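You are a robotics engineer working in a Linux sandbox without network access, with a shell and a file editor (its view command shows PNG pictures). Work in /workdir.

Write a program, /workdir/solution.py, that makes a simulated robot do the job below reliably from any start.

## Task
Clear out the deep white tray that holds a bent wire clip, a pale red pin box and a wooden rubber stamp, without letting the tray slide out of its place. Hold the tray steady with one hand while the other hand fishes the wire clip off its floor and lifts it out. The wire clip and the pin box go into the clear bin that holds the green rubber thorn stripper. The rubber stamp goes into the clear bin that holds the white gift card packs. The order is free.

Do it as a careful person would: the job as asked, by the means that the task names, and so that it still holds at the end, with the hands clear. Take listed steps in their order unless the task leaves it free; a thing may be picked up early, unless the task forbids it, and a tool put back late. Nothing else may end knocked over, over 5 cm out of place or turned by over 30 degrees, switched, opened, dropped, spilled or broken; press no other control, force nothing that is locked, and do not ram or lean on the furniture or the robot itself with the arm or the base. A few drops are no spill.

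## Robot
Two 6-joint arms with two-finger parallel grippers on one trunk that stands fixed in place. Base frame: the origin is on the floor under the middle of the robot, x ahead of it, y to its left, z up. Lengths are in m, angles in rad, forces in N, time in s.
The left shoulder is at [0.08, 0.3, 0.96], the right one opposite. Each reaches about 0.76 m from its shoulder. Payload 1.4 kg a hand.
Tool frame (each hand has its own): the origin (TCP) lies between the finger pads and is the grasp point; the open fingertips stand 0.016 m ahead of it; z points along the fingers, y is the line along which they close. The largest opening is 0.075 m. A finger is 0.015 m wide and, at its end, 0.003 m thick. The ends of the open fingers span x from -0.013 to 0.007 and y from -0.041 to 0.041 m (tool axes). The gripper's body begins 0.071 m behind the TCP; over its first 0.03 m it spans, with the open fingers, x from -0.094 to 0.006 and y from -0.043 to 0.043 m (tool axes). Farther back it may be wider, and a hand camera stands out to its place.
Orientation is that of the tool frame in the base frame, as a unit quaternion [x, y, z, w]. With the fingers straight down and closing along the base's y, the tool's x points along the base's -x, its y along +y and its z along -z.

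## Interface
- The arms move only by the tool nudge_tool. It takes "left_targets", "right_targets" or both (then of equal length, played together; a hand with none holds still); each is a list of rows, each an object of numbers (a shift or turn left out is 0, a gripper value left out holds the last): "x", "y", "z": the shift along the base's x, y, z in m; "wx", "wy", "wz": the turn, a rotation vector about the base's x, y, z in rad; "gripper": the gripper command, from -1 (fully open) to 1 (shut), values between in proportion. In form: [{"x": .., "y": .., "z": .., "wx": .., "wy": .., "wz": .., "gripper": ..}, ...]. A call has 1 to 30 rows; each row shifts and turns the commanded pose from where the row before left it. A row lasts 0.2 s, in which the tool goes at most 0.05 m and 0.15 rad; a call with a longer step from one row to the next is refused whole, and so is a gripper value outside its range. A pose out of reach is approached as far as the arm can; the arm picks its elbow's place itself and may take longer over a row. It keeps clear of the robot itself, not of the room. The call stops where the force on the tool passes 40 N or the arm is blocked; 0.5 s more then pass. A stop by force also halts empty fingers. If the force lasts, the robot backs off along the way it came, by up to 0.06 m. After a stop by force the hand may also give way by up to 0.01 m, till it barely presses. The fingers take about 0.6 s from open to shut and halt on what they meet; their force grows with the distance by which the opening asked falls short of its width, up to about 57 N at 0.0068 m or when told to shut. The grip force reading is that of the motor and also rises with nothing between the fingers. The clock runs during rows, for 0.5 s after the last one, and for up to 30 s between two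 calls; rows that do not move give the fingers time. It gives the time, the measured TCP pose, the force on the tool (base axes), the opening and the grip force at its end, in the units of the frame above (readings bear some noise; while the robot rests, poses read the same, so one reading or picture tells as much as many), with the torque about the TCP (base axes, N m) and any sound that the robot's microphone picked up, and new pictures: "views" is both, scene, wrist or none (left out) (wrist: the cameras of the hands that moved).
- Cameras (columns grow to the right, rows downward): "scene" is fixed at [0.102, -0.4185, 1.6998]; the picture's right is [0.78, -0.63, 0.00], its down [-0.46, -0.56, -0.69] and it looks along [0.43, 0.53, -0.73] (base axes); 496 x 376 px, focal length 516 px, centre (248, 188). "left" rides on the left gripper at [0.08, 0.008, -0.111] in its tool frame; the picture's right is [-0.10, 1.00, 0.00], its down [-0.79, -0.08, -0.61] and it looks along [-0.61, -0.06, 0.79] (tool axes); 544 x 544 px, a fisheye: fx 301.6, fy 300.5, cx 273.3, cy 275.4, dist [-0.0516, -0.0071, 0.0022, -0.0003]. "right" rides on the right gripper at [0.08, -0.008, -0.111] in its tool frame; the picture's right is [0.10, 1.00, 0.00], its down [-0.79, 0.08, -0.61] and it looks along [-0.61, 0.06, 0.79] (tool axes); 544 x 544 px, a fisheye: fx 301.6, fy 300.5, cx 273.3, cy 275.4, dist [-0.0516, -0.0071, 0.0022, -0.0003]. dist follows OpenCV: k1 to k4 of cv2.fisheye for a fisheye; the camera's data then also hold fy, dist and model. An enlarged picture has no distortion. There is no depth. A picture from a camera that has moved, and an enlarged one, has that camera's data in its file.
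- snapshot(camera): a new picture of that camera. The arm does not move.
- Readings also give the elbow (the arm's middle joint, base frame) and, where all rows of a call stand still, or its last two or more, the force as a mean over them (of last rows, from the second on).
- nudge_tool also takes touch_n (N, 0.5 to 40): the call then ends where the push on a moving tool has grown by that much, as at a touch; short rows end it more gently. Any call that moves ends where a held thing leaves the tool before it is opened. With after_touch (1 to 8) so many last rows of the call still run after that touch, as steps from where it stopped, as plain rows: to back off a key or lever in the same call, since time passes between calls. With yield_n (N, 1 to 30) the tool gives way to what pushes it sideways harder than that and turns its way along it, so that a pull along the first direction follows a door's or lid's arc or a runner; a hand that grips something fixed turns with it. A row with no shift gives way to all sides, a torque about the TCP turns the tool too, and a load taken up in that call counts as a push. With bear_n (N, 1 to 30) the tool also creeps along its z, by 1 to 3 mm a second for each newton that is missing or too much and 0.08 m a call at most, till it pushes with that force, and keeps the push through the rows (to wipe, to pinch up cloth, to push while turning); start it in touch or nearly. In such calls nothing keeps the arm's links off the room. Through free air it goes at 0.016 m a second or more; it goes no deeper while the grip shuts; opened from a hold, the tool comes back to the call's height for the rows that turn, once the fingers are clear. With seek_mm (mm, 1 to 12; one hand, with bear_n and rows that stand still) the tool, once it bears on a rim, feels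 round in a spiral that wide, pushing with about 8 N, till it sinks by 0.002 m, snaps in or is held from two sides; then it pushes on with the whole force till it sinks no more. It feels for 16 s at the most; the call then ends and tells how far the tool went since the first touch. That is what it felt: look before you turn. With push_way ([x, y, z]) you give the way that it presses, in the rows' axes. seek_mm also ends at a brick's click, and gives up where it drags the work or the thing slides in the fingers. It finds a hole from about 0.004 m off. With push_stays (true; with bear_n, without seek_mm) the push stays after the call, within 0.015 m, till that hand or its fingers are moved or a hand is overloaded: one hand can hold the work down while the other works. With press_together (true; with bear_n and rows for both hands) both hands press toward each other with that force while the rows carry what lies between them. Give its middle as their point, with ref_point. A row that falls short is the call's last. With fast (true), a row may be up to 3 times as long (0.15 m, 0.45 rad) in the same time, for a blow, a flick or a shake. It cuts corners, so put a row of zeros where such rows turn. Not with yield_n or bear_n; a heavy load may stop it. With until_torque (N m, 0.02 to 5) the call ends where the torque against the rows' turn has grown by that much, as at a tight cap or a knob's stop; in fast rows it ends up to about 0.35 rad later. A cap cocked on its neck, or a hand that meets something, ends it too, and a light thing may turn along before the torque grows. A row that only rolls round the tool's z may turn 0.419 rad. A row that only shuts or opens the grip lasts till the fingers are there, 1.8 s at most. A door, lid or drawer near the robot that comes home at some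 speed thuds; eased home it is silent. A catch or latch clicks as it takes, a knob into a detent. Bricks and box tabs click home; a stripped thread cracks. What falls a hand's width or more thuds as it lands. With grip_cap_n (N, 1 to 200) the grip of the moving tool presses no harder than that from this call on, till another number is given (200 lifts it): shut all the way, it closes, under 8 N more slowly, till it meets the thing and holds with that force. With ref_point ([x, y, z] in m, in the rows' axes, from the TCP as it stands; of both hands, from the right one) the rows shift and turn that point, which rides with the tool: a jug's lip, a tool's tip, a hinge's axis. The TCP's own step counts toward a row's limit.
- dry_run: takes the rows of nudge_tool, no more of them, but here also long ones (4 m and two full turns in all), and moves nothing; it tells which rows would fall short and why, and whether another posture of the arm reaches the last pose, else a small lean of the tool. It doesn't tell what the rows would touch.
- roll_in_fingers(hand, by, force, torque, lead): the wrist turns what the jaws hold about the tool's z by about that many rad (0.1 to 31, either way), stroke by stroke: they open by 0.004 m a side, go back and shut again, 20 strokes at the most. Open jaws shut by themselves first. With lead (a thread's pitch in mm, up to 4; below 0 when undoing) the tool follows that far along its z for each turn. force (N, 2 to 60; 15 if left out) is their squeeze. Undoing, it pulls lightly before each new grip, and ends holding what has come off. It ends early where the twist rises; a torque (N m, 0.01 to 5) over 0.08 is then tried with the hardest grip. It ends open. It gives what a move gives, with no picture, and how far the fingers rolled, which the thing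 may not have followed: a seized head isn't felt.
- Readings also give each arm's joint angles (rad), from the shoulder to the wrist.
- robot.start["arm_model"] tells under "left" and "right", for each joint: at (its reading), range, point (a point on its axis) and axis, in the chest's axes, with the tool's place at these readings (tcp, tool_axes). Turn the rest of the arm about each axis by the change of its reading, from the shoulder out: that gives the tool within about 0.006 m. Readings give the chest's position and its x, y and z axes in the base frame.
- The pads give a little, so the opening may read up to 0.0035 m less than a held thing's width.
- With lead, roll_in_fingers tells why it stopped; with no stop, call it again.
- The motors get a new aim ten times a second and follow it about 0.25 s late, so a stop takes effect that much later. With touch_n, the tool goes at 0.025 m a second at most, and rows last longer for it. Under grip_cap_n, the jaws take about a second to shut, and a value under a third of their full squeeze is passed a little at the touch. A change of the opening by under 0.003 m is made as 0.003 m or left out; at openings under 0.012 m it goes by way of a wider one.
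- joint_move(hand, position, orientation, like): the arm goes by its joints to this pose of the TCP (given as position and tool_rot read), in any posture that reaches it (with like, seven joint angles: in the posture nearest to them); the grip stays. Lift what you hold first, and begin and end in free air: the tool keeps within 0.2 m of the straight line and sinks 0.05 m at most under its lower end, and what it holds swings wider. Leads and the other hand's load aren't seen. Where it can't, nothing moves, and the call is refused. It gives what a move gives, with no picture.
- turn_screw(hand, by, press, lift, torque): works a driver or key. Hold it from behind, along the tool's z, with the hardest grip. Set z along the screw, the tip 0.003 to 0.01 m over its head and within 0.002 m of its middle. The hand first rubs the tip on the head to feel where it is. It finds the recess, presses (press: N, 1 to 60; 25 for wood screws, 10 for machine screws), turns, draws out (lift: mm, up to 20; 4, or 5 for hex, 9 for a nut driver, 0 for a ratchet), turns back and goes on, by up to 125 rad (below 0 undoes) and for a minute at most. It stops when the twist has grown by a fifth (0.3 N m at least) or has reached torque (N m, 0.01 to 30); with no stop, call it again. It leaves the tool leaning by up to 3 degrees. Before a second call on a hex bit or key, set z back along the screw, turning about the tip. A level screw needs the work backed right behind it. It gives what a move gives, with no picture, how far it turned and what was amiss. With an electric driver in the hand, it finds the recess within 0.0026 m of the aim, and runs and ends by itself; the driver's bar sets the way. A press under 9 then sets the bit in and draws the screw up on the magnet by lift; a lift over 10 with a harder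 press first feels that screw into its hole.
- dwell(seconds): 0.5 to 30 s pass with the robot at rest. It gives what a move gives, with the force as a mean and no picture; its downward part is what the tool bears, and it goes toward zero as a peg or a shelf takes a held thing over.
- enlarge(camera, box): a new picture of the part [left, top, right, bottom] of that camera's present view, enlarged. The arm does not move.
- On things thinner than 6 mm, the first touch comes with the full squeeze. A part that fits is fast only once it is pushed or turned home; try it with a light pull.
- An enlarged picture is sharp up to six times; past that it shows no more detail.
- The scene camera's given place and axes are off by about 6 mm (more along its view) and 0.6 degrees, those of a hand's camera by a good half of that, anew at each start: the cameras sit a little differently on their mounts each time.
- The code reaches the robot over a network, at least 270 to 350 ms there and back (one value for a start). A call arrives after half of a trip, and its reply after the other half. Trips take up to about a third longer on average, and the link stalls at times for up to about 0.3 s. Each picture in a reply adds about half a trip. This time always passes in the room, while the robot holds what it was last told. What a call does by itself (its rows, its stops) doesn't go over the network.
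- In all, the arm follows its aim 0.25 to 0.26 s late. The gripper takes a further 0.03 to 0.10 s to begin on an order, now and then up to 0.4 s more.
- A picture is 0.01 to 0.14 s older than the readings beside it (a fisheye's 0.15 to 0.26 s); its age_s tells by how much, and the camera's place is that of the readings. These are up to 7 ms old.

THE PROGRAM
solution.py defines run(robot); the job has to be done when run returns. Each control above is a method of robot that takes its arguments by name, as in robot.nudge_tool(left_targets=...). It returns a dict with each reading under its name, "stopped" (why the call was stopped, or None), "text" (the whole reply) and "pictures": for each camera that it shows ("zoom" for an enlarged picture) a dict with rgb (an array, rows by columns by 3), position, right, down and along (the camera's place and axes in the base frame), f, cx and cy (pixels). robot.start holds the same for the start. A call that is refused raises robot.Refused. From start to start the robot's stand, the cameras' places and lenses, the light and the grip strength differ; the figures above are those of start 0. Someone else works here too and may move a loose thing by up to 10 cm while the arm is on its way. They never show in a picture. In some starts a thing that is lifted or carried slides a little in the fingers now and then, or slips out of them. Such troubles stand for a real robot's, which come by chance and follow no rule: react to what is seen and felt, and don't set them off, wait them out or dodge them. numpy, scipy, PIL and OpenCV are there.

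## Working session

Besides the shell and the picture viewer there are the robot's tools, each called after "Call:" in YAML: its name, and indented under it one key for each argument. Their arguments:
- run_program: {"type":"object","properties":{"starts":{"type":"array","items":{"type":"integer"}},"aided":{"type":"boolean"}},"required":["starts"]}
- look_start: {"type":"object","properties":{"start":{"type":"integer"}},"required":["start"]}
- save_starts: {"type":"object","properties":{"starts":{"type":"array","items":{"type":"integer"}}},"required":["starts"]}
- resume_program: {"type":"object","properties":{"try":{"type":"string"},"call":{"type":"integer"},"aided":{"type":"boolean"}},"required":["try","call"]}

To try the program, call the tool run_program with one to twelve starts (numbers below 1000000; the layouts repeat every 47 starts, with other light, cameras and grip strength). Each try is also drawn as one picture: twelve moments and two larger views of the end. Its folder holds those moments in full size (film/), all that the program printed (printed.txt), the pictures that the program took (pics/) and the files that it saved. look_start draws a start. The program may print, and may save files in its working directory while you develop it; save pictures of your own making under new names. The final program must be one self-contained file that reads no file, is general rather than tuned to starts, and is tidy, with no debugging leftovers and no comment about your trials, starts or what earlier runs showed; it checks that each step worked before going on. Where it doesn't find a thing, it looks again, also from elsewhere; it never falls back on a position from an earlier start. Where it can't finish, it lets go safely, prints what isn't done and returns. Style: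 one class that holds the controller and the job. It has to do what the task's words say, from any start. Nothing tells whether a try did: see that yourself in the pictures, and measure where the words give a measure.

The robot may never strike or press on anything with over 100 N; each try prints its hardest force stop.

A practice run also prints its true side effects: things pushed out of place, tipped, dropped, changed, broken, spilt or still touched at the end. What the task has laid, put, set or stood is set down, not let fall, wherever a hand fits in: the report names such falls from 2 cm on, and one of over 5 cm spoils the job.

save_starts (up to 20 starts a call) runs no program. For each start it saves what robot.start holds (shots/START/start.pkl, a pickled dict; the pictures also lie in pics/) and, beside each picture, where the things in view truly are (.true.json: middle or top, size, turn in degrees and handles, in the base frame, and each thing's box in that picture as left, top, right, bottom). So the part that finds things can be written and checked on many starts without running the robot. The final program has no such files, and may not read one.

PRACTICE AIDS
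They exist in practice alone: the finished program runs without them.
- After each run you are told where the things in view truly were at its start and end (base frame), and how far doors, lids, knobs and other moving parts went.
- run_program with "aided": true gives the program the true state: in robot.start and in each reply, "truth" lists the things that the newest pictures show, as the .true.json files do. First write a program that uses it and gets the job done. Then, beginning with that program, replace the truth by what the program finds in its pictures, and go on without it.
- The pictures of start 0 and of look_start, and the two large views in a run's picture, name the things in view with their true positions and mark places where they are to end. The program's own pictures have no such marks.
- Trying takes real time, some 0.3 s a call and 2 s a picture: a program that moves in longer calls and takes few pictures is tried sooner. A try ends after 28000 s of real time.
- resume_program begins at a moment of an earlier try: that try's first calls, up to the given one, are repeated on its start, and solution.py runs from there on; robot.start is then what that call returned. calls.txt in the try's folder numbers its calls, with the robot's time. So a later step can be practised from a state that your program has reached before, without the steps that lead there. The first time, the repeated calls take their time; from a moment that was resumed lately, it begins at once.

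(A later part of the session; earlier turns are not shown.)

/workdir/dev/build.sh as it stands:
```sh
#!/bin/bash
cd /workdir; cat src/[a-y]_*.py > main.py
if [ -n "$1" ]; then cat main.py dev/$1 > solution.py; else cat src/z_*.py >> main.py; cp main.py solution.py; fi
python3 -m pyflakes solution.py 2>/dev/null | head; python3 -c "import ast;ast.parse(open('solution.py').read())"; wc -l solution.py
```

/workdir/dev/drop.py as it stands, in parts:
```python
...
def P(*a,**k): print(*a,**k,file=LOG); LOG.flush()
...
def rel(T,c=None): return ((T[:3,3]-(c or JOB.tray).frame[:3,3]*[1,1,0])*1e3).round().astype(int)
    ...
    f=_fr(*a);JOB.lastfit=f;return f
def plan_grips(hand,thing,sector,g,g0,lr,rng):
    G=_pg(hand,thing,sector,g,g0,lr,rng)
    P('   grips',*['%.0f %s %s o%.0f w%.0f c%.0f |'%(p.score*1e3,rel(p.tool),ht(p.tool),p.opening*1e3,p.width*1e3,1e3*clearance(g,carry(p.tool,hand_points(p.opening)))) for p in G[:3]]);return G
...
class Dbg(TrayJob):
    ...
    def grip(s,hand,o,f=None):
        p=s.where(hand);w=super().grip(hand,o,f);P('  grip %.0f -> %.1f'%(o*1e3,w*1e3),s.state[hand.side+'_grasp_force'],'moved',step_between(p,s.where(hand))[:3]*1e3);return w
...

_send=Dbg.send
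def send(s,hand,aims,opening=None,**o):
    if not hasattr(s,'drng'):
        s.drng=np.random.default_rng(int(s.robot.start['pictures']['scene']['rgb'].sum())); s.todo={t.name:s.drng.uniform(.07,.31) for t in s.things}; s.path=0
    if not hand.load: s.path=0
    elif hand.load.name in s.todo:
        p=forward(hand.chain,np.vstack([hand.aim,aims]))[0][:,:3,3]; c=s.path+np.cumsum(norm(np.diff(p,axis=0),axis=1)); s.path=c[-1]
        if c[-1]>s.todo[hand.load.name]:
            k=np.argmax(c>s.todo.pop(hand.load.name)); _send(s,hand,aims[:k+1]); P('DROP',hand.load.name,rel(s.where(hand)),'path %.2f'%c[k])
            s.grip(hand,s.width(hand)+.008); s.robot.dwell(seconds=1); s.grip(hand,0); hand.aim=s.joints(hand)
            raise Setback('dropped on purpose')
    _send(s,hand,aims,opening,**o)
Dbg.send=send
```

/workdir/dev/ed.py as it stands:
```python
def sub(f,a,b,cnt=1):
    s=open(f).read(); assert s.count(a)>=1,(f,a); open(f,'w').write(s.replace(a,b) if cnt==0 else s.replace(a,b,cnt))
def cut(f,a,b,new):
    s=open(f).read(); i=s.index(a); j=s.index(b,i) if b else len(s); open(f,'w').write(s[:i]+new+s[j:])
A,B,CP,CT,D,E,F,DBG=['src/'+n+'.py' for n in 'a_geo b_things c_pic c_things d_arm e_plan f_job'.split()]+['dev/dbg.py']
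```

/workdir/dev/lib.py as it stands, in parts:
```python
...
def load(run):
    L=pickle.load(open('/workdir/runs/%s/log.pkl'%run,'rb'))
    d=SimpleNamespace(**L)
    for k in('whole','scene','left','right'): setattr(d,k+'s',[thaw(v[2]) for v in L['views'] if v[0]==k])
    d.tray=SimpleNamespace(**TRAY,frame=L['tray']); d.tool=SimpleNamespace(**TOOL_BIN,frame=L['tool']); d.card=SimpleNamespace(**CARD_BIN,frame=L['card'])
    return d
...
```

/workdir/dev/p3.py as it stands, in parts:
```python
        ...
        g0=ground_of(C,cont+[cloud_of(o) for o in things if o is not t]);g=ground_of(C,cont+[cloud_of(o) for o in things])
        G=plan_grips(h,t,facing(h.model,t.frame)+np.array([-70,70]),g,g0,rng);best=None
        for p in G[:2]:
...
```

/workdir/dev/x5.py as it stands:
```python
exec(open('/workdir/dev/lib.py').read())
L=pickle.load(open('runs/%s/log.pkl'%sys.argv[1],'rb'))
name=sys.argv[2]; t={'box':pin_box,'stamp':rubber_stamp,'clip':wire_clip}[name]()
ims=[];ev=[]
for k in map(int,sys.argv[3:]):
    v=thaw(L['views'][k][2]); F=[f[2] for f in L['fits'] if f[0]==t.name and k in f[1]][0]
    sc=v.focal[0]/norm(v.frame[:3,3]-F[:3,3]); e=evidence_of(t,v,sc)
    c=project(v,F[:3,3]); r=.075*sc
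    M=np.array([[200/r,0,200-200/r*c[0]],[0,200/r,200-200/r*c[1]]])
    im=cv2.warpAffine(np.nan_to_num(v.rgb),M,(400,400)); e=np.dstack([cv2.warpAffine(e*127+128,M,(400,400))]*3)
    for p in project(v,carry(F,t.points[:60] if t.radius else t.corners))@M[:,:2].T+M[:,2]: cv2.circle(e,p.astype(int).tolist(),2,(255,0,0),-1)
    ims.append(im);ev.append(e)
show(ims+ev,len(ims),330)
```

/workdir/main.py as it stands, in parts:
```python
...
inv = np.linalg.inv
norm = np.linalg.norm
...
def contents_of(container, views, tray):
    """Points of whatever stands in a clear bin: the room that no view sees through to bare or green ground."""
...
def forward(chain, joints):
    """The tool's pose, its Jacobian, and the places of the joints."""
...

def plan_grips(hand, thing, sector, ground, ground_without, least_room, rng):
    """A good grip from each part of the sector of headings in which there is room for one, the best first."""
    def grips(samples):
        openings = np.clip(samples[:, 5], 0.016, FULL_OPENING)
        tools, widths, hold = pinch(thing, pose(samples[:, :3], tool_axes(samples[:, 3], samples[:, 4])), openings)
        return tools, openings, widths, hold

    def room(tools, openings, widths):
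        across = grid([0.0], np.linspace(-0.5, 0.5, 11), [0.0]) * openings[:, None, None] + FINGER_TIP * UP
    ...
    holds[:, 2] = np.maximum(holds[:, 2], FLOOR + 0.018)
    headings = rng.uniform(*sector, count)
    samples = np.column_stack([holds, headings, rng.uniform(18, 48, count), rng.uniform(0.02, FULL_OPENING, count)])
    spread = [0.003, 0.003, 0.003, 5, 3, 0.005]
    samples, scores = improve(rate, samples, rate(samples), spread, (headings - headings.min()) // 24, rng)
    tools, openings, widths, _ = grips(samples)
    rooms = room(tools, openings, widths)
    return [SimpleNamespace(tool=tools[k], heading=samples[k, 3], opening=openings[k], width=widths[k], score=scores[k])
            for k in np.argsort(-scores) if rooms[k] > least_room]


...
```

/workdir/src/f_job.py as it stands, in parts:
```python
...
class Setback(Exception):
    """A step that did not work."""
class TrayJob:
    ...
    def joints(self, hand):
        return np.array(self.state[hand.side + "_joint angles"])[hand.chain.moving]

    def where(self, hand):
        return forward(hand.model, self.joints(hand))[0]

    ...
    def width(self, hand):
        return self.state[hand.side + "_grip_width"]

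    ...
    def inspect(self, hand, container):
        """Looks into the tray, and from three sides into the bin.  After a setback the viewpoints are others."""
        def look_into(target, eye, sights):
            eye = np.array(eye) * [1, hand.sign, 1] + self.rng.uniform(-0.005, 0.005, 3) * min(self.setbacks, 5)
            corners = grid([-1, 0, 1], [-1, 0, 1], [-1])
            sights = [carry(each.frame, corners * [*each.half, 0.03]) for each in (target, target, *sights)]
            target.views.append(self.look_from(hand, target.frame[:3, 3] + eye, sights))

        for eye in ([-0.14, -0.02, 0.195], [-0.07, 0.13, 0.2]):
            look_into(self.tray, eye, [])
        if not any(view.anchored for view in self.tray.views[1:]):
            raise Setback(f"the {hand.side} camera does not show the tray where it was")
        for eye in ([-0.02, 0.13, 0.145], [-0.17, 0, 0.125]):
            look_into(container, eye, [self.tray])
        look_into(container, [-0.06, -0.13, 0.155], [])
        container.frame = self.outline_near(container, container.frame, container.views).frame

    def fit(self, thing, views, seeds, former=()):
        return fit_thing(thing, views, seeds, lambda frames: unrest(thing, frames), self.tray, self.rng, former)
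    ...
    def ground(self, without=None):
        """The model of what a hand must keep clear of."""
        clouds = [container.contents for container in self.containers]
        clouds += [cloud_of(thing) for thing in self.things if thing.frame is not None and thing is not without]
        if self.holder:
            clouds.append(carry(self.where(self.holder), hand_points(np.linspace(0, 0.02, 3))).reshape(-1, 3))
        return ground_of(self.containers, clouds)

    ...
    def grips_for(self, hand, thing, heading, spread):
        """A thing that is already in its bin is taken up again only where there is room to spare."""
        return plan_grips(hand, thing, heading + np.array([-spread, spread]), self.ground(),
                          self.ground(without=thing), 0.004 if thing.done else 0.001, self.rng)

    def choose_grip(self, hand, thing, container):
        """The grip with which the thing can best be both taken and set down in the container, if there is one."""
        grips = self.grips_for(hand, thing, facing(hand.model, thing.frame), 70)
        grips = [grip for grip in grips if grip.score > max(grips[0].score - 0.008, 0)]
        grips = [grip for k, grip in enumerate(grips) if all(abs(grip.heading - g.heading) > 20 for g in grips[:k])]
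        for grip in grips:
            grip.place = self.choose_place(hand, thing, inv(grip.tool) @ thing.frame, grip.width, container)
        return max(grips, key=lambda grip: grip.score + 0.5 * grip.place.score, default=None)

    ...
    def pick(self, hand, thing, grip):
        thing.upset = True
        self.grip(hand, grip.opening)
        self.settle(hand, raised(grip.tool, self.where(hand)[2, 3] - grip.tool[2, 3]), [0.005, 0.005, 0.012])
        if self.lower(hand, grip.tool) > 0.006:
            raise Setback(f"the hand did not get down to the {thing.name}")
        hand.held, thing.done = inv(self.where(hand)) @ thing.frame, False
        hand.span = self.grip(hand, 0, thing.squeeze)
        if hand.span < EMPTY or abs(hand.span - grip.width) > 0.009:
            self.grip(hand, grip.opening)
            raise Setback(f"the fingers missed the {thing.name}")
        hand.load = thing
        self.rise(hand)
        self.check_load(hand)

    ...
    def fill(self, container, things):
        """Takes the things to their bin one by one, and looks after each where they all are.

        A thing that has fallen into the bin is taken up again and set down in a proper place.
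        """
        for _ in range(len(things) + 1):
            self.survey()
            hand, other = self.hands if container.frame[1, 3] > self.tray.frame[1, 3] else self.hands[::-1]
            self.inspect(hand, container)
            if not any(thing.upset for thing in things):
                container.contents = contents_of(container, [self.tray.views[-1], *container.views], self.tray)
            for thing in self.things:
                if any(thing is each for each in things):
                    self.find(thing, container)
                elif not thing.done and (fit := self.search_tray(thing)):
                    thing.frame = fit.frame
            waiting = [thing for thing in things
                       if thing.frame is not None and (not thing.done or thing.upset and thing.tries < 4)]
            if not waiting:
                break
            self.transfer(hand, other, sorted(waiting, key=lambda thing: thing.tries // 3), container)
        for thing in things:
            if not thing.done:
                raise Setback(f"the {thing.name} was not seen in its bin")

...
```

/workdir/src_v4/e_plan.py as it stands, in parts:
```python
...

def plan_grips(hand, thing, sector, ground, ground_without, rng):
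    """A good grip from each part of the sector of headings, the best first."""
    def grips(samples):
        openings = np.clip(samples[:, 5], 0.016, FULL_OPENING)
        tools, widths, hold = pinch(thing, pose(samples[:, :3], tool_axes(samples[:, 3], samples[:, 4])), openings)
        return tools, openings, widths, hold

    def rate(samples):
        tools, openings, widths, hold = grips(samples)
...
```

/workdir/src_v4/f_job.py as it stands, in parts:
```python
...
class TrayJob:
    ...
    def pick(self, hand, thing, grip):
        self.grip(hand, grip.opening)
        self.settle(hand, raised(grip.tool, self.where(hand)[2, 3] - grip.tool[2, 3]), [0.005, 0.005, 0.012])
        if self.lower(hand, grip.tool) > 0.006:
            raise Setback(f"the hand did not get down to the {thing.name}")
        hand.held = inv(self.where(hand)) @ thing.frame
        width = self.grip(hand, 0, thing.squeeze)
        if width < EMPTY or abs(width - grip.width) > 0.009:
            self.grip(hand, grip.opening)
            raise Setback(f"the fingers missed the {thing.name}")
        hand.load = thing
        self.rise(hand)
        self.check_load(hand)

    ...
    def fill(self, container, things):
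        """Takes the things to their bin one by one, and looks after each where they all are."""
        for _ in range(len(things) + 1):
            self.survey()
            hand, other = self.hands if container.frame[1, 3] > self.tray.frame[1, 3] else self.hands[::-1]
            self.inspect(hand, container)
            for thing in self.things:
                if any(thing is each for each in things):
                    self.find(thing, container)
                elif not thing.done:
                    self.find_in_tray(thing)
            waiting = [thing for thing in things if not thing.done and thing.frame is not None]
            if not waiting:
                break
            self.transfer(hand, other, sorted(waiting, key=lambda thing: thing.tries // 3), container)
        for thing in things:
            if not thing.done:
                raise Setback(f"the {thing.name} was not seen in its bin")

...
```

```bash
cd /workdir; cat > /tmp/e3.py <<'E'
exec(open('dev/ed.py').read())
sub(F,"""            if not any(thing.upset for thing in things):
                container.contents = contents_of(container, [self.tray.views[-1], *container.views], self.tray)
""","")
sub(F,"""container.frame, container.views).frame
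""","""container.frame, container.views).frame
        container.contents = contents_of(container, [self.tray.views[-1], *container.views], self.tray)
""")
cut(F,'''        """A thing that is already in its bin''',"    def choose_grip",'''        sector = heading + np.array([-spread, spread])
        return plan_grips(hand, thing, sector, self.ground(), self.ground(without=thing), self.rng)

''')
sub(E,"ground_without, least_room, rng","ground_without, rng")
sub(E,"rooms[k] > least_room","rooms[k] > 0.001")
sub(F,'''        """Takes the things to their bin one by one, and looks after each where they all are.

        A thing that has fallen into the bin is taken up again and set down in a proper place.
        """
''','''        """Takes the things to their bin one by one, and looks after each where they all are."""
''')
sub(F,"""            waiting = [thing for thing in things
                       if thing.frame is not None and (not thing.done or thing.upset and thing.tries < 4)]
""","""            waiting = [thing for thing in things if thing.frame is not None and not thing.done]
""")
sub(F,"hand.held, thing.done = inv(self.where(hand)) @ thing.frame, False","hand.held = inv(self.where(hand)) @ thing.frame")
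for f in ('dev/dbg.py','dev/drop.py'):
    sub(f,"g,g0,lr,rng","g,g0,rng",0)
s=open('dev/dbg.py').read()
open('dev/drop.py','w').write(s+'''
_send=Dbg.send
def send(s,hand,aims,opening=None,**o):
    if not hasattr(s,'drng'):
        s.drng=np.random.default_rng(int(s.robot.start['pictures']['scene']['rgb'].sum())); s.todo={t.name:s.drng.uniform(.04,.16) for t in s.things}; s.path=0
    if not hand.load: s.path=0
    elif hand.load.name in s.todo:
        p=forward(hand.chain,np.vstack([hand.aim,aims]))[0][:,:3,3]; c=s.path+np.cumsum(norm(np.diff(p,axis=0),axis=1)); s.path=c[-1]
        if c[-1]>s.todo[hand.load.name]:
            k=np.argmax(c>s.todo.pop(hand.load.name)); _send(s,hand,aims[:k+1]); P('DROP',hand.load.name,rel(s.where(hand)),'path %.2f'%c[k])
            s.grip(hand,s.width(hand)+.008); s.robot.dwell(seconds=1); s.grip(hand,0); hand.aim=s.joints(hand)
            raise Setback('dropped on purpose')
    _send(s,hand,aims,opening,**o)
Dbg.send=send
''')
E
python3 /tmp/e3.py; dev/build.sh drop.py; awk 'length>120{print FILENAME": "FNR": "length}' src/*.py
```

```text
1445 solution.py
src/c_pic.py: 157: 124
src/f_job.py: 224: 122
```

Call:
run_program:
  starts: [13,14,15,16,17,18,19,20]
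  aided: true

```text
start 13: the program ran to its end; ended at 719 s after 269 calls; force stops 0; side effects: rubber stamp was dropped, not set down; rubber stamp was let fall 8 cm into its place; picture: runs/021_start13/film.png
truly, at the start (base frame, m): rubber stamp middle [0.54, -0.105, 0.943], turned 0.0 degrees; card bin middle [0.56, -0.235, 0.934], turned 90.0 degrees; ribbon tray middle [0.54, -0.03, 0.936], turned 90.0 degrees; bent wire clip middle [0.547, 0.025, 0.913], turned 90.0 degrees; tool bin middle [0.56, 0.185, 0.934], turned 90.0 degrees; pin box middle [0.54, -0.045, 0.924], turned 0.0 degrees; lace roll middle [0.488, 0.225, 0.921], turned 89.0 degrees; gold ring middle [0.527, -0.256, 0.909], turned 150.0 degrees; gold ring middle [0.528, -0.265, 0.915], turned -90.0 degrees; gold ring middle [0.529, -0.256, 0.912], turned -130.0 degrees; ring tub middle [0.54, -0.267, 0.926], turned 90.0 degrees; gift card pack middle [0.54, -0.228, 0.942], turned 90.0 degrees; gift card pack middle [0.54, -0.211, 0.947], turned 90.0 degrees; thorn stripper middle [0.549, 0.186, 0.906], turned 89.0 degrees; stub wire bundle middle [0.584, 0.243, 0.909], turned 90.0 degrees; key bunch middle [0.603, -0.351, 0.908], turned 0.0 degrees
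truly, at the end (base frame, m): rubber stamp middle [0.566, 0.032, 0.927], turned -16.0 degrees; card bin middle [0.56, -0.235, 0.934], turned 90.0 degrees; ribbon tray middle [0.541, -0.029, 0.936], turned 90.0 degrees; bent wire clip middle [0.57, 0.04, 0.913], turned 100.0 degrees; tool bin middle [0.56, 0.185, 0.934], turned 90.0 degrees; pin box middle [0.551, 0.183, 0.928], turned -83.0 degrees; lace roll middle [0.488, 0.225, 0.921], turned 89.0 degrees; gold ring middle [0.528, -0.266, 0.915], turned -90.0 degrees; gold ring middle [0.529, -0.279, 0.912], turned -150.0 degrees; gold ring middle [0.527, -0.279, 0.909], turned 130.0 degrees; gift card pack middle [0.54, -0.228, 0.942], turned 90.0 degrees; ring tub middle [0.54, -0.268, 0.926], turned 90.0 degrees; gift card pack middle [0.54, -0.211, 0.947], turned 90.0 degrees; gold ring middle [0.552, -0.27, 0.915], turned -110.0 degrees; thorn stripper middle [0.549, 0.186, 0.906], turned 89.0 degrees; stub wire bundle middle [0.584, 0.243, 0.909], turned 90.0 degrees
truly, parts that move: split ring turns from -110 (shut) to 110 (open) degrees: -0.4 at the start, -0.4 to -0.4 on the way, -0.4 at the end
Setback: dropped on purpose.
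Setback: something is in the way of the rubber stamp.
Setback: the right arm stopped: stopped in row 4 (right hand): the held thing left the tool; the commanded pose is now the measured one.
Setback: the rubber stamp is not where it was seen.
Setback: dropped on purpose.
Setback: the rubber stamp is not where it was seen.
Setback: the rubber stamp is not where it was seen.
Setback: the rubber stamp is not where it was seen.
Setback: the rubber stamp is not where it was seen.
Not done: the rubber stamp into the bin with the gift cards.
Done: the wire clip into the bin with the thorn stripper.
Done: the pin box into the bin with the thorn stripper.

start 14: the program ran to its end; ended at 585 s after 226 calls; force stops 0; side effects: wire clip was dropped, not set down; bent wire clip was let fall 11 cm into its place; picture: runs/021_start14/film.png
truly, at the start (base frame, m): rubber stamp middle [0.54, -0.055, 0.943], turned 0.0 degrees; card bin middle [0.56, -0.185, 0.934], turned 90.0 degrees; ribbon tray middle [0.54, 0.02, 0.936], turned 90.0 degrees; bent wire clip middle [0.547, 0.075, 0.913], turned 90.0 degrees; tool bin middle [0.56, 0.235, 0.934], turned 90.0 degrees; pin box middle [0.54, 0.005, 0.924], turned 0.0 degrees; lace roll middle [0.488, 0.275, 0.921], turned 89.0 degrees; gold ring middle [0.528, -0.215, 0.915], turned -90.0 degrees; gold ring middle [0.529, -0.206, 0.912], turned -130.0 degrees; ring tub middle [0.54, -0.217, 0.926], turned 90.0 degrees; thorn stripper middle [0.549, 0.236, 0.906], turned 89.0 degrees; gold ring middle [0.552, -0.22, 0.915], turned -110.0 degrees; gold ring middle [0.551, -0.206, 0.912], turned -170.0 degrees; gift card pack middle [0.54, -0.178, 0.942], turned 90.0 degrees; gift card pack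 middle [0.54, -0.161, 0.947], turned 90.0 degrees; stub wire bundle middle [0.584, 0.293, 0.909], turned 90.0 degrees
truly, at the end (base frame, m): rubber stamp middle [0.608, -0.185, 0.943], turned 82.0 degrees; card bin middle [0.56, -0.185, 0.934], turned 90.0 degrees; ribbon tray middle [0.542, 0.02, 0.936], turned 90.0 degrees; bent wire clip middle [0.547, 0.218, 0.918], turned 19.0 degrees; tool bin middle [0.56, 0.235, 0.934], turned 90.0 degrees; pin box middle [0.541, 0.24, 0.94], turned -81.0 degrees; lace roll middle [0.488, 0.275, 0.921], turned 89.0 degrees; gold ring middle [0.529, -0.229, 0.912], turned -150.0 degrees; gold ring middle [0.527, -0.229, 0.909], turned 130.0 degrees; gold ring middle [0.528, -0.216, 0.915], turned -90.0 degrees; ring tub middle [0.54, -0.217, 0.926], turned 90.0 degrees; gold ring middle [0.529, -0.206, 0.912], turned -130.0 degrees; gold ring middle [0.527, -0.207, 0.909], turned 150.0 degrees; thorn stripper middle [0.549, 0.236, 0.906], turned 89.0 degrees; gift card pack middle [0.54, -0.178, 0.942], turned 90.0 degrees; gold ring middle [0.551, -0.229, 0.912], turned 170.0 degrees
truly, parts that move: split ring turns from -110 (shut) to 110 (open) degrees: -0.4 at the start, -0.4 to -0.4 on the way, -0.4 at the end
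Setback: dropped on purpose.
Setback: dropped on purpose.
Setback: dropped on purpose.
Done: the rubber stamp into the bin with the gift cards.
Done: the wire clip into the bin with the thorn stripper.
Done: the pin box into the bin with the thorn stripper.

start 15: the program ran to its end; ended at 682 s after 280 calls; force stops 0; side effects: none; picture: runs/021_start15/film.png
truly, at the start (base frame, m): rubber stamp middle [0.54, -0.005, 0.943], turned 0.0 degrees; card bin middle [0.56, -0.135, 0.934], turned 90.0 degrees; ribbon tray middle [0.54, 0.07, 0.936], turned 90.0 degrees; bent wire clip middle [0.547, 0.125, 0.913], turned 90.0 degrees; tool bin middle [0.56, 0.285, 0.934], turned 90.0 degrees; pin box middle [0.54, 0.055, 0.924], turned 0.0 degrees; gold ring middle [0.527, -0.179, 0.909], turned 130.0 degrees; gold ring middle [0.529, -0.179, 0.912], turned -150.0 degrees; lace roll middle [0.488, 0.325, 0.921], turned 89.0 degrees; gold ring middle [0.528, -0.165, 0.915], turned -90.0 degrees; gold ring middle [0.527, -0.156, 0.909], turned 150.0 degrees; gold ring middle [0.529, -0.156, 0.912], turned -130.0 degrees; ring tub middle [0.54, -0.167, 0.926], turned 90.0 degrees; gold ring middle [0.552, -0.17, 0.915], turned -110.0 degrees; key bunch middle [0.603, -0.251, 0.908], turned 0.0 degrees; gold ring middle [0.551, -0.156, 0.912], turned -170.0 degrees
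truly, at the end (base frame, m): rubber stamp middle [0.606, -0.123, 0.943], turned -69.0 degrees; card bin middle [0.56, -0.135, 0.934], turned 90.0 degrees; ribbon tray middle [0.539, 0.07, 0.936], turned 91.0 degrees; bent wire clip middle [0.521, 0.259, 0.916], turned 142.0 degrees; tool bin middle [0.56, 0.285, 0.934], turned 90.0 degrees; pin box middle [0.552, 0.279, 0.928], turned -58.0 degrees; lace roll middle [0.488, 0.325, 0.921], turned 89.0 degrees; gold ring middle [0.529, -0.179, 0.912], turned -150.0 degrees; gold ring middle [0.527, -0.179, 0.909], turned 130.0 degrees; gold ring middle [0.528, -0.166, 0.915], turned -90.0 degrees; thorn stripper middle [0.549, 0.286, 0.906], turned 89.0 degrees; ring tub middle [0.54, -0.167, 0.926], turned 90.0 degrees; gold ring middle [0.529, -0.156, 0.912], turned -130.0 degrees; gold ring middle [0.551, -0.179, 0.912], turned 170.0 degrees; gift card pack middle [0.54, -0.128, 0.942], turned 90.0 degrees; gold ring middle [0.552, -0.17, 0.915], turned -110.0 degrees
Setback: dropped on purpose.
Setback: dropped on purpose.
Setback: dropped on purpose.
Done: the rubber stamp into the bin with the gift cards.
Done: the wire clip into the bin with the thorn stripper.
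Done: the pin box into the bin with the thorn stripper.

start 16: the program ran to its end; ended at 681 s after 263 calls; force stops 0; side effects: wire clip was dropped, not set down; bent wire clip was let fall 11 cm into its place; picture: runs/021_start16/film.png
truly, at the start (base frame, m): rubber stamp middle [0.54, -0.105, 0.943], turned 0.0 degrees; card bin middle [0.56, -0.235, 0.934], turned 90.0 degrees; ribbon tray middle [0.54, -0.03, 0.936], turned 90.0 degrees; bent wire clip middle [0.547, 0.025, 0.913], turned 90.0 degrees; tool bin middle [0.56, 0.185, 0.934], turned 90.0 degrees; pin box middle [0.54, -0.045, 0.924], turned 0.0 degrees; lace roll middle [0.488, 0.225, 0.921], turned 89.0 degrees; gold ring middle [0.528, -0.265, 0.915], turned -90.0 degrees; gold ring middle [0.529, -0.256, 0.912], turned -130.0 degrees; ring tub middle [0.54, -0.267, 0.926], turned 90.0 degrees; gift card pack middle [0.54, -0.228, 0.942], turned 90.0 degrees; gift card pack middle [0.54, -0.211, 0.947], turned 90.0 degrees; thorn stripper middle [0.549, 0.186, 0.906], turned 89.0 degrees; stub wire bundle middle [0.584, 0.243, 0.909], turned 90.0 degrees; key bunch middle [0.603, -0.351, 0.908], turned 0.0 degrees; wire paddle middle [0.612, 0.185, 0.912], turned 89.0 degrees
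truly, at the end (base frame, m): rubber stamp middle [0.605, -0.232, 0.927], turned -89.0 degrees; card bin middle [0.56, -0.235, 0.934], turned 90.0 degrees; ribbon tray middle [0.537, -0.031, 0.936], turned 90.0 degrees; bent wire clip middle [0.538, 0.167, 0.917], turned 12.0 degrees; tool bin middle [0.56, 0.185, 0.934], turned 90.0 degrees; pin box middle [0.537, 0.192, 0.94], turned -91.0 degrees; lace roll middle [0.488, 0.225, 0.921], turned 89.0 degrees; gold ring middle [0.528, -0.266, 0.915], turned -90.0 degrees; gold ring middle [0.529, -0.279, 0.912], turned -150.0 degrees; gold ring middle [0.527, -0.279, 0.909], turned 130.0 degrees; gift card pack middle [0.54, -0.228, 0.942], turned 90.0 degrees; gift card pack middle [0.54, -0.211, 0.947], turned 90.0 degrees; ring tub middle [0.54, -0.267, 0.926], turned 90.0 degrees; gold ring middle [0.552, -0.27, 0.915], turned -110.0 degrees; thorn stripper middle [0.549, 0.186, 0.906], turned 89.0 degrees; stub wire bundle middle [0.584, 0.243, 0.909], turned 90.0 degrees
truly, parts that move: split ring turns from -110 (shut) to 110 (open) degrees: -0.4 at the start, -0.4 to -0.4 on the way, -0.4 at the end; door key turns from -150 (shut) to 150 (open) degrees: 0 at the start, 0 to 0 on the way, 0 at the end; door key turns from -150 (shut) to 150 (open) degrees: 0 at the start, 0 to 0 on the way, 0 at the end
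Setback: dropped on purpose.
Setback: the fingers missed the rubber stamp.
Setback: dropped on purpose.
Setback: dropped on purpose.
Done: the rubber stamp into the bin with the gift cards.
Done: the wire clip into the bin with the thorn stripper.
Done: the pin box into the bin with the thorn stripper.

start 17: the program ran to its end; ended at 690 s after 285 calls; force stops 0; side effects: none; picture: runs/021_start17/film.png
truly, at the start (base frame, m): rubber stamp middle [0.54, -0.055, 0.943], turned 0.0 degrees; card bin middle [0.56, -0.185, 0.934], turned 90.0 degrees; ribbon tray middle [0.54, 0.02, 0.936], turned 90.0 degrees; bent wire clip middle [0.547, 0.075, 0.913], turned 90.0 degrees; tool bin middle [0.56, 0.235, 0.934], turned 90.0 degrees; pin box middle [0.54, 0.005, 0.924], turned 0.0 degrees; lace roll middle [0.488, 0.275, 0.921], turned 89.0 degrees; gold ring middle [0.529, -0.229, 0.912], turned -150.0 degrees; gold ring middle [0.528, -0.215, 0.915], turned -90.0 degrees; gold ring middle [0.529, -0.206, 0.912], turned -130.0 degrees; thorn stripper middle [0.549, 0.236, 0.906], turned 89.0 degrees; ring tub middle [0.54, -0.217, 0.926], turned 90.0 degrees; gold ring middle [0.551, -0.229, 0.912], turned 170.0 degrees; gold ring middle [0.552, -0.22, 0.915], turned -110.0 degrees; gold ring middle [0.551, -0.206, 0.912], turned -170.0 degrees; gift card pack middle [0.54, -0.178, 0.942], turned 90.0 degrees
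truly, at the end (base frame, m): rubber stamp middle [0.603, -0.176, 0.943], turned 84.0 degrees; card bin middle [0.56, -0.185, 0.934], turned 90.0 degrees; ribbon tray middle [0.54, 0.02, 0.936], turned 90.0 degrees; bent wire clip middle [0.539, 0.244, 0.918], turned 42.0 degrees; tool bin middle [0.561, 0.235, 0.934], turned 90.0 degrees; pin box middle [0.556, 0.215, 0.929], turned -6.0 degrees; lace roll middle [0.489, 0.275, 0.921], turned 89.0 degrees; gold ring middle [0.529, -0.229, 0.912], turned -150.0 degrees; gold ring middle [0.528, -0.216, 0.915], turned -90.0 degrees; ring tub middle [0.54, -0.217, 0.926], turned 90.0 degrees; gold ring middle [0.529, -0.206, 0.912], turned -130.0 degrees; gold ring middle [0.527, -0.207, 0.909], turned 150.0 degrees; gift card pack middle [0.54, -0.178, 0.942], turned 90.0 degrees; gold ring middle [0.551, -0.229, 0.912], turned 170.0 degrees; gold ring middle [0.552, -0.22, 0.915], turned -110.0 degrees; gift card pack middle [0.54, -0.161, 0.947], turned 90.0 degrees
Setback: dropped on purpose.
Setback: dropped on purpose.
Setback: dropped on purpose.
Done: the rubber stamp into the bin with the gift cards.
Done: the wire clip into the bin with the thorn stripper.
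Done: the pin box into the bin with the thorn stripper.

start 18: the program ran to its end; ended at 596 s after 236 calls; force stops 0; side effects: wire clip was dropped, not set down; bent wire clip was let fall 10 cm into its place; picture: runs/021_start18/film.png
truly, at the start (base frame, m): rubber stamp middle [0.54, -0.005, 0.943], turned 0.0 degrees; card bin middle [0.56, -0.135, 0.934], turned 90.0 degrees; ribbon tray middle [0.54, 0.07, 0.936], turned 90.0 degrees; bent wire clip middle [0.547, 0.125, 0.913], turned 90.0 degrees; tool bin middle [0.56, 0.285, 0.934], turned 90.0 degrees; pin box middle [0.54, 0.055, 0.924], turned 0.0 degrees; gold ring middle [0.527, -0.179, 0.909], turned 130.0 degrees; gold ring middle [0.529, -0.179, 0.912], turned -150.0 degrees; lace roll middle [0.488, 0.325, 0.921], turned 89.0 degrees; gold ring middle [0.528, -0.165, 0.915], turned -90.0 degrees; gold ring middle [0.527, -0.156, 0.909], turned 150.0 degrees; gold ring middle [0.529, -0.156, 0.912], turned -130.0 degrees; ring tub middle [0.54, -0.167, 0.926], turned 90.0 degrees; gold ring middle [0.552, -0.17, 0.915], turned -110.0 degrees; key bunch middle [0.603, -0.251, 0.908], turned 0.0 degrees; gold ring middle [0.551, -0.156, 0.912], turned -170.0 degrees
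truly, at the end (base frame, m): rubber stamp middle [0.612, -0.152, 0.943], turned 75.0 degrees; card bin middle [0.56, -0.135, 0.934], turned 90.0 degrees; ribbon tray middle [0.542, 0.07, 0.936], turned 92.0 degrees; bent wire clip middle [0.528, 0.271, 0.917], turned 51.0 degrees; tool bin middle [0.56, 0.285, 0.934], turned 90.0 degrees; pin box middle [0.548, 0.258, 0.933], turned -9.0 degrees; lace roll middle [0.488, 0.325, 0.921], turned 89.0 degrees; thorn stripper middle [0.55, 0.286, 0.906], turned 89.0 degrees; gold ring middle [0.529, -0.179, 0.912], turned -150.0 degrees; gold ring middle [0.527, -0.179, 0.909], turned 130.0 degrees; gold ring middle [0.528, -0.166, 0.915], turned -90.0 degrees; ring tub middle [0.54, -0.167, 0.926], turned 90.0 degrees; gold ring middle [0.529, -0.156, 0.912], turned -130.0 degrees; gold ring middle [0.527, -0.157, 0.909], turned 150.0 degrees; gold ring middle [0.551, -0.179, 0.912], turned 170.0 degrees; gold ring middle [0.553, -0.179, 0.909], turned 90.0 degrees
Setback: dropped on purpose.
Setback: dropped on purpose.
Setback: dropped on purpose.
Done: the rubber stamp into the bin with the gift cards.
Done: the wire clip into the bin with the thorn stripper.
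Done: the pin box into the bin with the thorn stripper.

start 19: the program ran to its end; ended at 759 s after 290 calls; force stops 0; side effects: wire clip was dropped, not set down; bent wire clip was let fall 10 cm into its place; picture: runs/021_start19/film.png
truly, at the start (base frame, m): rubber stamp middle [0.54, -0.105, 0.943], turned 0.0 degrees; card bin middle [0.56, -0.235, 0.934], turned 90.0 degrees; ribbon tray middle [0.54, -0.03, 0.936], turned 90.0 degrees; bent wire clip middle [0.547, 0.025, 0.913], turned 90.0 degrees; tool bin middle [0.56, 0.185, 0.934], turned 90.0 degrees; pin box middle [0.54, -0.045, 0.924], turned 0.0 degrees; lace roll middle [0.488, 0.225, 0.921], turned 89.0 degrees; gold ring middle [0.527, -0.256, 0.909], turned 150.0 degrees; gold ring middle [0.528, -0.265, 0.915], turned -90.0 degrees; gold ring middle [0.529, -0.256, 0.912], turned -130.0 degrees; ring tub middle [0.54, -0.267, 0.926], turned 90.0 degrees; gift card pack middle [0.54, -0.228, 0.942], turned 90.0 degrees; gift card pack middle [0.54, -0.211, 0.947], turned 90.0 degrees; thorn stripper middle [0.549, 0.186, 0.906], turned 89.0 degrees; stub wire bundle middle [0.584, 0.243, 0.909], turned 90.0 degrees; key bunch middle [0.603, -0.351, 0.908], turned 0.0 degrees
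truly, at the end (base frame, m): rubber stamp middle [0.605, -0.241, 0.943], turned -89.0 degrees; card bin middle [0.56, -0.235, 0.934], turned 90.0 degrees; ribbon tray middle [0.54, -0.03, 0.936], turned 90.0 degrees; bent wire clip middle [0.558, 0.186, 0.917], turned 17.0 degrees; tool bin middle [0.56, 0.185, 0.934], turned 90.0 degrees; pin box middle [0.546, 0.162, 0.93], turned -13.0 degrees; lace roll middle [0.488, 0.225, 0.921], turned 89.0 degrees; gold ring middle [0.528, -0.266, 0.915], turned -90.0 degrees; gold ring middle [0.529, -0.257, 0.912], turned -130.0 degrees; gift card pack middle [0.54, -0.228, 0.942], turned 90.0 degrees; ring tub middle [0.54, -0.267, 0.926], turned 90.0 degrees; gift card pack middle [0.54, -0.211, 0.947], turned 90.0 degrees; gold ring middle [0.552, -0.27, 0.915], turned -110.0 degrees; thorn stripper middle [0.549, 0.186, 0.906], turned 89.0 degrees; stub wire bundle middle [0.584, 0.243, 0.909], turned 90.0 degrees; key bunch middle [0.603, -0.351, 0.908], turned 0.0 degrees
truly, parts that move: split ring turns from -110 (shut) to 110 (open) degrees: -0.4 at the start, -0.4 to -0.4 on the way, -0.4 at the end; door key turns from -150 (shut) to 150 (open) degrees: 0 at the start, 0 to 0 on the way, 0 at the end; door key turns from -150 (shut) to 150 (open) degrees: 0 at the start, 0 to 0 on the way, -0 at the end
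Setback: dropped on purpose.
Setback: dropped on purpose.
Setback: dropped on purpose.
Setback: the hand did not get down to the pin box.
Setback: the hand did not get down to the pin box.
Setback: the left arm stopped: out of reach.
Done: the rubber stamp into the bin with the gift cards.
Done: the wire clip into the bin with the thorn stripper.
Done: the pin box into the bin with the thorn stripper.

start 20: the program ran to its end; ended at 807 s after 334 calls; force stops 0; side effects: none; picture: runs/021_start20/film.png
truly, at the start (base frame, m): rubber stamp middle [0.54, -0.055, 0.943], turned 0.0 degrees; card bin middle [0.56, -0.185, 0.934], turned 90.0 degrees; ribbon tray middle [0.54, 0.02, 0.936], turned 90.0 degrees; bent wire clip middle [0.547, 0.075, 0.913], turned 90.0 degrees; tool bin middle [0.56, 0.235, 0.934], turned 90.0 degrees; pin box middle [0.54, 0.005, 0.924], turned 0.0 degrees; lace roll middle [0.488, 0.275, 0.921], turned 89.0 degrees; gold ring middle [0.528, -0.215, 0.915], turned -90.0 degrees; gold ring middle [0.529, -0.206, 0.912], turned -130.0 degrees; thorn stripper middle [0.549, 0.236, 0.906], turned 89.0 degrees; ring tub middle [0.54, -0.217, 0.926], turned 90.0 degrees; gold ring middle [0.551, -0.229, 0.912], turned 170.0 degrees; gold ring middle [0.551, -0.206, 0.912], turned -170.0 degrees; gift card pack middle [0.54, -0.178, 0.942], turned 90.0 degrees; stub wire bundle middle [0.584, 0.293, 0.909], turned 90.0 degrees; gift card pack middle [0.54, -0.161, 0.947], turned 90.0 degrees
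truly, at the end (base frame, m): rubber stamp middle [0.598, -0.207, 0.943], turned 10.0 degrees; card bin middle [0.56, -0.185, 0.934], turned 90.0 degrees; ribbon tray middle [0.538, 0.017, 0.936], turned 90.0 degrees; bent wire clip middle [0.535, 0.238, 0.918], turned 23.0 degrees; tool bin middle [0.56, 0.235, 0.934], turned 90.0 degrees; pin box middle [0.533, 0.208, 0.93], turned -12.0 degrees; lace roll middle [0.488, 0.275, 0.921], turned 89.0 degrees; gold ring middle [0.522, -0.231, 0.912], turned -150.0 degrees; gold ring middle [0.521, -0.232, 0.909], turned 130.0 degrees; gold ring middle [0.522, -0.218, 0.915], turned -90.0 degrees; ring tub middle [0.534, -0.22, 0.926], turned 90.0 degrees; gold ring middle [0.522, -0.209, 0.912], turned -130.0 degrees; gold ring middle [0.521, -0.209, 0.909], turned 150.0 degrees; gold ring middle [0.545, -0.231, 0.912], turned 170.0 degrees; gift card pack middle [0.54, -0.18, 0.941], turned 90.0 degrees; gold ring middle [0.546, -0.222, 0.915], turned -110.0 degrees
truly, parts that move: split ring turns from -110 (shut) to 110 (open) degrees: -0.4 at the start, -0.4 to -0.4 on the way, -0.4 at the end
Setback: dropped on purpose.
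Setback: the rubber stamp has slid too far in the fingers.
Setback: dropped on purpose.
Setback: dropped on purpose.
Done: the rubber stamp into the bin with the gift cards.
Done: the wire clip into the bin with the thorn stripper.
Done: the pin box into the bin with the thorn stripper.
```

```bash
cd /workdir; grep -A400 "DROP rubber" runs/021_start13/log.txt | grep -v "outline\|SETBACK\|look\|survey\|inspect\|fit pin\|settle\|tray sc"  | cut -c1-170 | head -120
```

```text
DROP rubber stamp [  13  -99 1066] path 0.14
   TRUTH stamp [ 555. -128. 1049.] -> [508. -75. 948.] -46.0 65
  grip 34 -> 33.6 0.0 moved [ 1.3 -1.1  1.2]
  grip 0 -> 0.0 41.6 moved [ 2.8  0.3 -0.7]
fill bin with the gift cards rubber stamp t98 call 39
  grip 0 -> 0.0 41.7 moved [0. 0. 0.]
find rubber stamp bin with the gift cards t132 call 54
   fit rubber stamp [14, 17, 18] n 38818 [-32 -39 956] yaw 137 lean 0 gap 0 m [60 65 50] 1.9s err [ 1.  3. -4.] y-44 t65
   fit rubber stamp [14, 17, 18] n 30000 [-26 -50 944] yaw 131 lean 48 gap -0 m [86 90 73] 1.8s err [ 5. -6. -8.] y-44 t65
   fit rubber stamp [16, 19, 20, 21] n 22680 [   2 -230  919] yaw 114 lean 0 gap 0 m [-49 -15  -2 -67] 4.2s err [  41. -192.  -29.] y-44 t65
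   fit wire clip [14, 17, 18] n 16642 [ -1  62 911] yaw -0 lean 0 gap -0 m [72 80 69] 1.0s err [-1.  1.  2.] y90 t3
transfer right left rubber stamp bin with the gift cards t132 call 54
   grips 20 [-48 -27 970] h-0 t32 o55 w31 c11 | 20 [-48 -28 969] h-3 t30 o59 w32 c11 | 20 [-48 -27 968] h-5 t31 o54 w31 c10 |
   place -30 [ 51 -13 937] h72 t59 perch -0 sink 0 lean 21 cl 6 -2
approach right rubber stamp  t132 call 54
   fit rubber stamp [22, 23] n 4392 [-25 -50 943] yaw 136 lean 46 gap -0 m [76 76] 0.9s err [ 6. -7. -8.] y-44 t65
   fit rubber stamp [22, 23, 14, 17, 18] n 1 [-25 -50 944] yaw 134 lean 47 gap -0 m [76 76 87 87 74] 1.3s err [ 6. -7. -8.] y-44 t65
   fit rubber stamp [24, 25] n 4080 [-25 -50 943] yaw 134 lean 46 gap 0 m [69 49] 0.8s err [ 6. -6. -8.] y-44 t65
   fit rubber stamp [24, 25, 22, 23, 14, 17, 18] n 1 [-25 -50 943] yaw 135 lean 47 gap -0 m [68 50 77 76 87 87 74] 1.6s err [ 6. -7. -8.] y-44 t65
   grips 20 [-51 -27 968] h-2 t30 o58 w30 c10 |
pick right rubber stamp  t157 call 61
  grip 58 -> 58.4 0.0 moved [0.4 0.2 0.2]
  grip 0 -> 29.9 30.5 moved [-3.  -1.9  1.8]
   TRUTH stamp [508. -74. 948.] -> [ 519.  -71. 1052.] -54.0 67
   TRUTH box [539. -44. 924.] -> [540. -39. 924.] -4.0 0
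   TRUTH stamp [ 519.  -71. 1052.] -> [ 519.  -71. 1055.] -55.0 67
   fit rubber stamp [26, 27] n 3000 [ -13  -45 1050] yaw 125 lean 44 gap 106 m [85 54] 0.8s err [  4.  -5. -10.] y-55 t67
  slid [-2.6  0.2  6.6] [-6.2  0.9 -4.1] w 0.0287
set_down right bin with the gift cards   t177 call 71
   place -27 [ 50  -3 937] h72 t58 perch 0 sink 0 lean 21 cl 8 -2
   TRUTH stamp [ 519.  -71. 1055.] -> [ 606. -248. 1070.] -81.0 96
   fit rubber stamp [29, 30] n 3000 [  73 -208 1071] yaw 88 lean 14 gap 137 m [88 70] 0.8s err [1. 4. 3.] y-81 t96
  slid [-1.1 -1.7  2.1] [-2.2  2.3 -2.6] w 0.0285
   place -28 [ 50   0 937] h72 t59 perch 0 sink 0 lean 22 cl 8 -2
   TRUTH stamp [ 606. -248. 1070.] -> [ 604. -248. 1076.] -66.0 93
   TRUTH stamp [ 604. -248. 1076.] -> [ 602. -249.  978.] 2.0 85
   TRUTH stamp [ 602. -249.  978.] -> [ 603. -247.  959.] 1.0 85
   TRUTH stamp [ 603. -247.  959.] -> [ 604. -243.  959.] -9.0 87
fill bin with the gift cards rubber stamp t199 call 80
  grip 0 -> 28.3 29.6 moved [0. 0. 0.]
set_down right tray t200 call 81
   place -27 [ 15  43 937] h-1 t59 perch 0 sink 0 lean 22 cl 10 -2
   TRUTH stamp [ 604. -243.  959.] -> [ 605. -248. 1055.] -52.0 92
   TRUTH stamp [ 605. -248. 1055.] -> [ 543.   19. 1037.] -36.0 80
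   fit rubber stamp [32, 33] n 3000 [  12   47 1034] yaw 157 lean 30 gap 94 m [91 78] 0.9s err [ 1. -2. -6.] y-35 t80
  slid [-0.3 -0.3 -0. ] [-6.4  7.  -1.8] w 0.0278
   place -19 [-32 -68 941] h3 t16 perch 0 sink 0 lean 23 cl 4 12
   TRUTH stamp [ 543.   19. 1037.] -> [ 542.   18. 1052.] -37.0 80
   TRUTH stamp [ 542.   18. 1052.] -> [566.  32. 927.] -16.0 109
   TRUTH clip [547.  25. 913.] -> [570.  40. 913.] 100.0 3
   TEXT ['stopped in row 4 (right hand): the held thing left the tool; the commanded pose is now the measured one']
fill bin with the gift cards rubber stamp t218 call 88
  grip 0 -> 0.4 0.0 moved [0. 0. 0.]
find rubber stamp bin with the gift cards t251 call 103
   fit rubber stamp [34, 37, 38] n 38818 [ 16  64 931] yaw 164 lean 0 gap 0 m [40 47 72] 2.0s err [-3.  2.  9.] y-16 t109
   fit rubber stamp [34, 37, 38] n 30000 [ 16  64 931] yaw 164 lean 0 gap -0 m [40 47 72] 1.7s err [-3.  2.  9.] y-16 t109
   fit rubber stamp [36, 39, 40, 41] n 22680 [   2 -235  919] yaw -80 lean 0 gap 0 m [-55 -22   1 -65] 4.1s err [ -13. -298.   -8.] y-16 t109
   fit wire clip [34, 37, 38] n 16642 [ 38  71 914] yaw -72 lean 0 gap -0 m [37  7 22] 1.0s err [15. -9.  3.] y100 t3
transfer right left rubber stamp bin with the gift cards t251 call 103
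   grips 22 [  9  64 941] h8 t48 o61 w34 c8 | 21 [  6  66 949] h12 t47 o66 w38 c11 | 21 [  9  66 944] h7 t48 o58 w37 c9 |
   place 3 [ 47  11 931] h-41 t47 perch 0 sink 0 lean 1 cl 8 -3
approach right rubber stamp  t251 call 103
   fit rubber stamp [42, 43] n 3624 [ 16  63 931] yaw 163 lean 0 gap 0 m [36 40] 0.9s err [-3.  2.  9.] y-16 t109
   fit rubber stamp [42, 43, 34, 37, 38] n 1 [ 16  64 931] yaw 163 lean 0 gap 0 m [37 40 40 47 72] 1.2s err [-3.  2.  9.] y-16 t109
fill bin with the thorn stripper wire clip t270 call 106
   fit rubber stamp [44, 47, 48] n 38818 [ 18  65 931] yaw 160 lean 0 gap 0 m [39 53 42] 1.9s err [-1.  3.  9.] y-16 t109
   fit rubber stamp [44, 47, 48] n 30000 [ 16  64 931] yaw -20 lean 0 gap -0 m [40 52 39] 1.8s err [-3.  3.  9.] y-16 t109
find wire clip bin with the thorn stripper t305 call 120
   fit wire clip [44, 47, 48] n 16642 [ 31  72 914] yaw -91 lean 0 gap -0 m [34 10 19] 1.0s err [ 8. -7.  4.] y100 t3
   fit wire clip [45, 49, 50, 51] n 11880 [ 89 178 914] yaw 0 lean 0 gap -0 m [53 57 29 59] 1.3s err [ 70. 115.   4.] y100 t3
find pin box bin with the thorn stripper t305 call 120
transfer left right pin box bin with the thorn stripper t305 call 120
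   grips 27 [  2 -10 930] h-3 t43 o68 w40 c14 | 27 [  3 -10 929] h-3 t43 o71 w40 c14 | 20 [  3 -10 927] h-4 t42 o56 w41 c6 |
   place 29 [ -9 -23 924] h-14 t43 perch 0 sink 0 lean 0 cl 4 9
approach left pin box  t305 call 120
   grips 27 [  3 -10 930] h-3 t44 o68 w40 c14 |
pick left pin box  t327 call 126
  grip 68 -> 68.0 0.1 moved [0. 0. 0.]
  grip 0 -> 39.3 14.1 moved [-0.1 -0.2  2.5]
   TRUTH box [540. -40. 924.] -> [542. -39. 981.] -4.0 2
DROP pin box [  6 -10 992] path 0.06
   TRUTH box [542. -39. 981.] -> [541. -38. 924.] -4.0 0
  grip 47 -> 47.3 0.1 moved [-1.  -0.4 -6.8]
  grip 0 -> 0.0 3.8 moved [0.2 1.  4.1]
fill bin with the thorn stripper wire clip t350 call 135
  grip 0 -> 0.0 4.1 moved [0. 0. 0.]
   fit rubber stamp [56, 59, 60] n 38818 [ 18  65 931] yaw 161 lean 0 gap 0 m [40 51 42] 1.9s err [-1.  3.  9.] y-16 t109
   fit rubber stamp [56, 59, 60] n 30000 [ 16  64 931] yaw -20 lean 0 gap 0 m [40 51 39] 1.7s err [-2.  3.  9.] y-16 t109
find wire clip bin with the thorn stripper t386 call 151
   fit wire clip [56, 59, 60] n 16632 [ 41  69 914] yaw -90 lean 0 gap -0 m [36  9  7] 1.0s err [19. -8.  3.] y100 t3
   fit wire clip [57, 61, 62, 63] n 11890 [ 90 176 911] yaw -175 lean 0 gap -0 m [52 49 55 46] 1.3s err [ 56. 110.   2.] y100 t3
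find pin box bin with the thorn stripper t386 call 151
transfer left right pin box bin with the thorn stripper t386 call 151
   grips 27 [  4  -9 931] h-3 t45 o68 w40 c14 | 27 [  5  -9 930] h-3 t45 o71 w40 c12 | 25 [  1  -9 925] h-4 t46 o68 w41 c12 |
   place 28 [ -9   1 925] h-79 t43 perch 0 sink 0 lean 2 cl 10 6
approach left pin box  t386 call 151
   grips 27 [  6  -9 927] h-3 t43 o70 w40 c12 |
pick left pin box  t413 call 157
  grip 70 -> 68.7 0.0 moved [0.7 1.  0. ]
  grip 0 -> 39.3 14.3 moved [ 0.6  1.  -1.1]
   TRUTH box [541. -38. 924.] -> [ 542.  -35. 1037.] -4.0 8
  slid [ 2.3 -0.8 -0.4] [2.2 4.  0.5] w 0.0393
set_down left bin with the thorn stripper   t432 call 166
   place 26 [-10  -2 925] h-77 t46 perch 0 sink 0 lean 1 cl 10 5
   TRUTH box [ 541.  -35. 1037.] -> [ 550.  186. 1037.] -79.0 8
   TRUTH box [ 550.  186. 1037.] -> [ 550.  186. 1047.] -79.0 9
  slid [ 1.8  0.2 -1. ] [-0.5  0.3  0.5] w 0.0393
   place 27 [-11  -4 926] h-83 t46 perch 0 sink 0 lean 2 cl 10 6
   TRUTH box [ 550.  186. 1047.] -> [ 548.  181. 1050.] -81.0 14
   TRUTH box [ 548.  181. 1050.] -> [552. 186. 972.] -83.0 3
   TRUTH box [552. 186. 972.] -> [552. 184. 939.] -83.0 4
   TRUTH box [552. 184. 939.] -> [551. 184. 931.] -83.0 3
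   TRUTH box [551. 184. 931.] -> [551. 183. 928.] -83.0 0
  grip 53 -> 53.3 0.1 moved [ 0.9 -1.  -1.1]
   fit rubber stamp [73, 76, 77] n 38818 [ 16  64 931] yaw -20 lean 0 gap 0 m [38 58 42] 1.8s err [-3.  3.  9.] y-16 t109
   fit rubber stamp [73, 76, 77] n 30000 [ 15  64 931] yaw -20 lean 0 gap 0 m [38 58 42] 1.6s err [-3.  3.  9.] y-16 t109
find wire clip bin with the thorn stripper t494 call 192
   fit wire clip [73, 76, 77] n 16632 [ 42  68 914] yaw -87 lean 0 gap -0 m [32 12 11] 0.9s err [ 20. -10.   3.] y100 t3
   fit wire clip [74, 78, 79, 80] n 11890 [ 76 202 914] yaw -6 lean 0 gap -0 m [62 43 51 56] 1.1s err [ 54. 137.   4.] y100 t3
find pin box bin with the thorn stripper t494 call 192
```

```bash
cd /workdir; python3 dev/x5.py 021_start13 stamp 34 37 38 42
```

```text
(no output)
```

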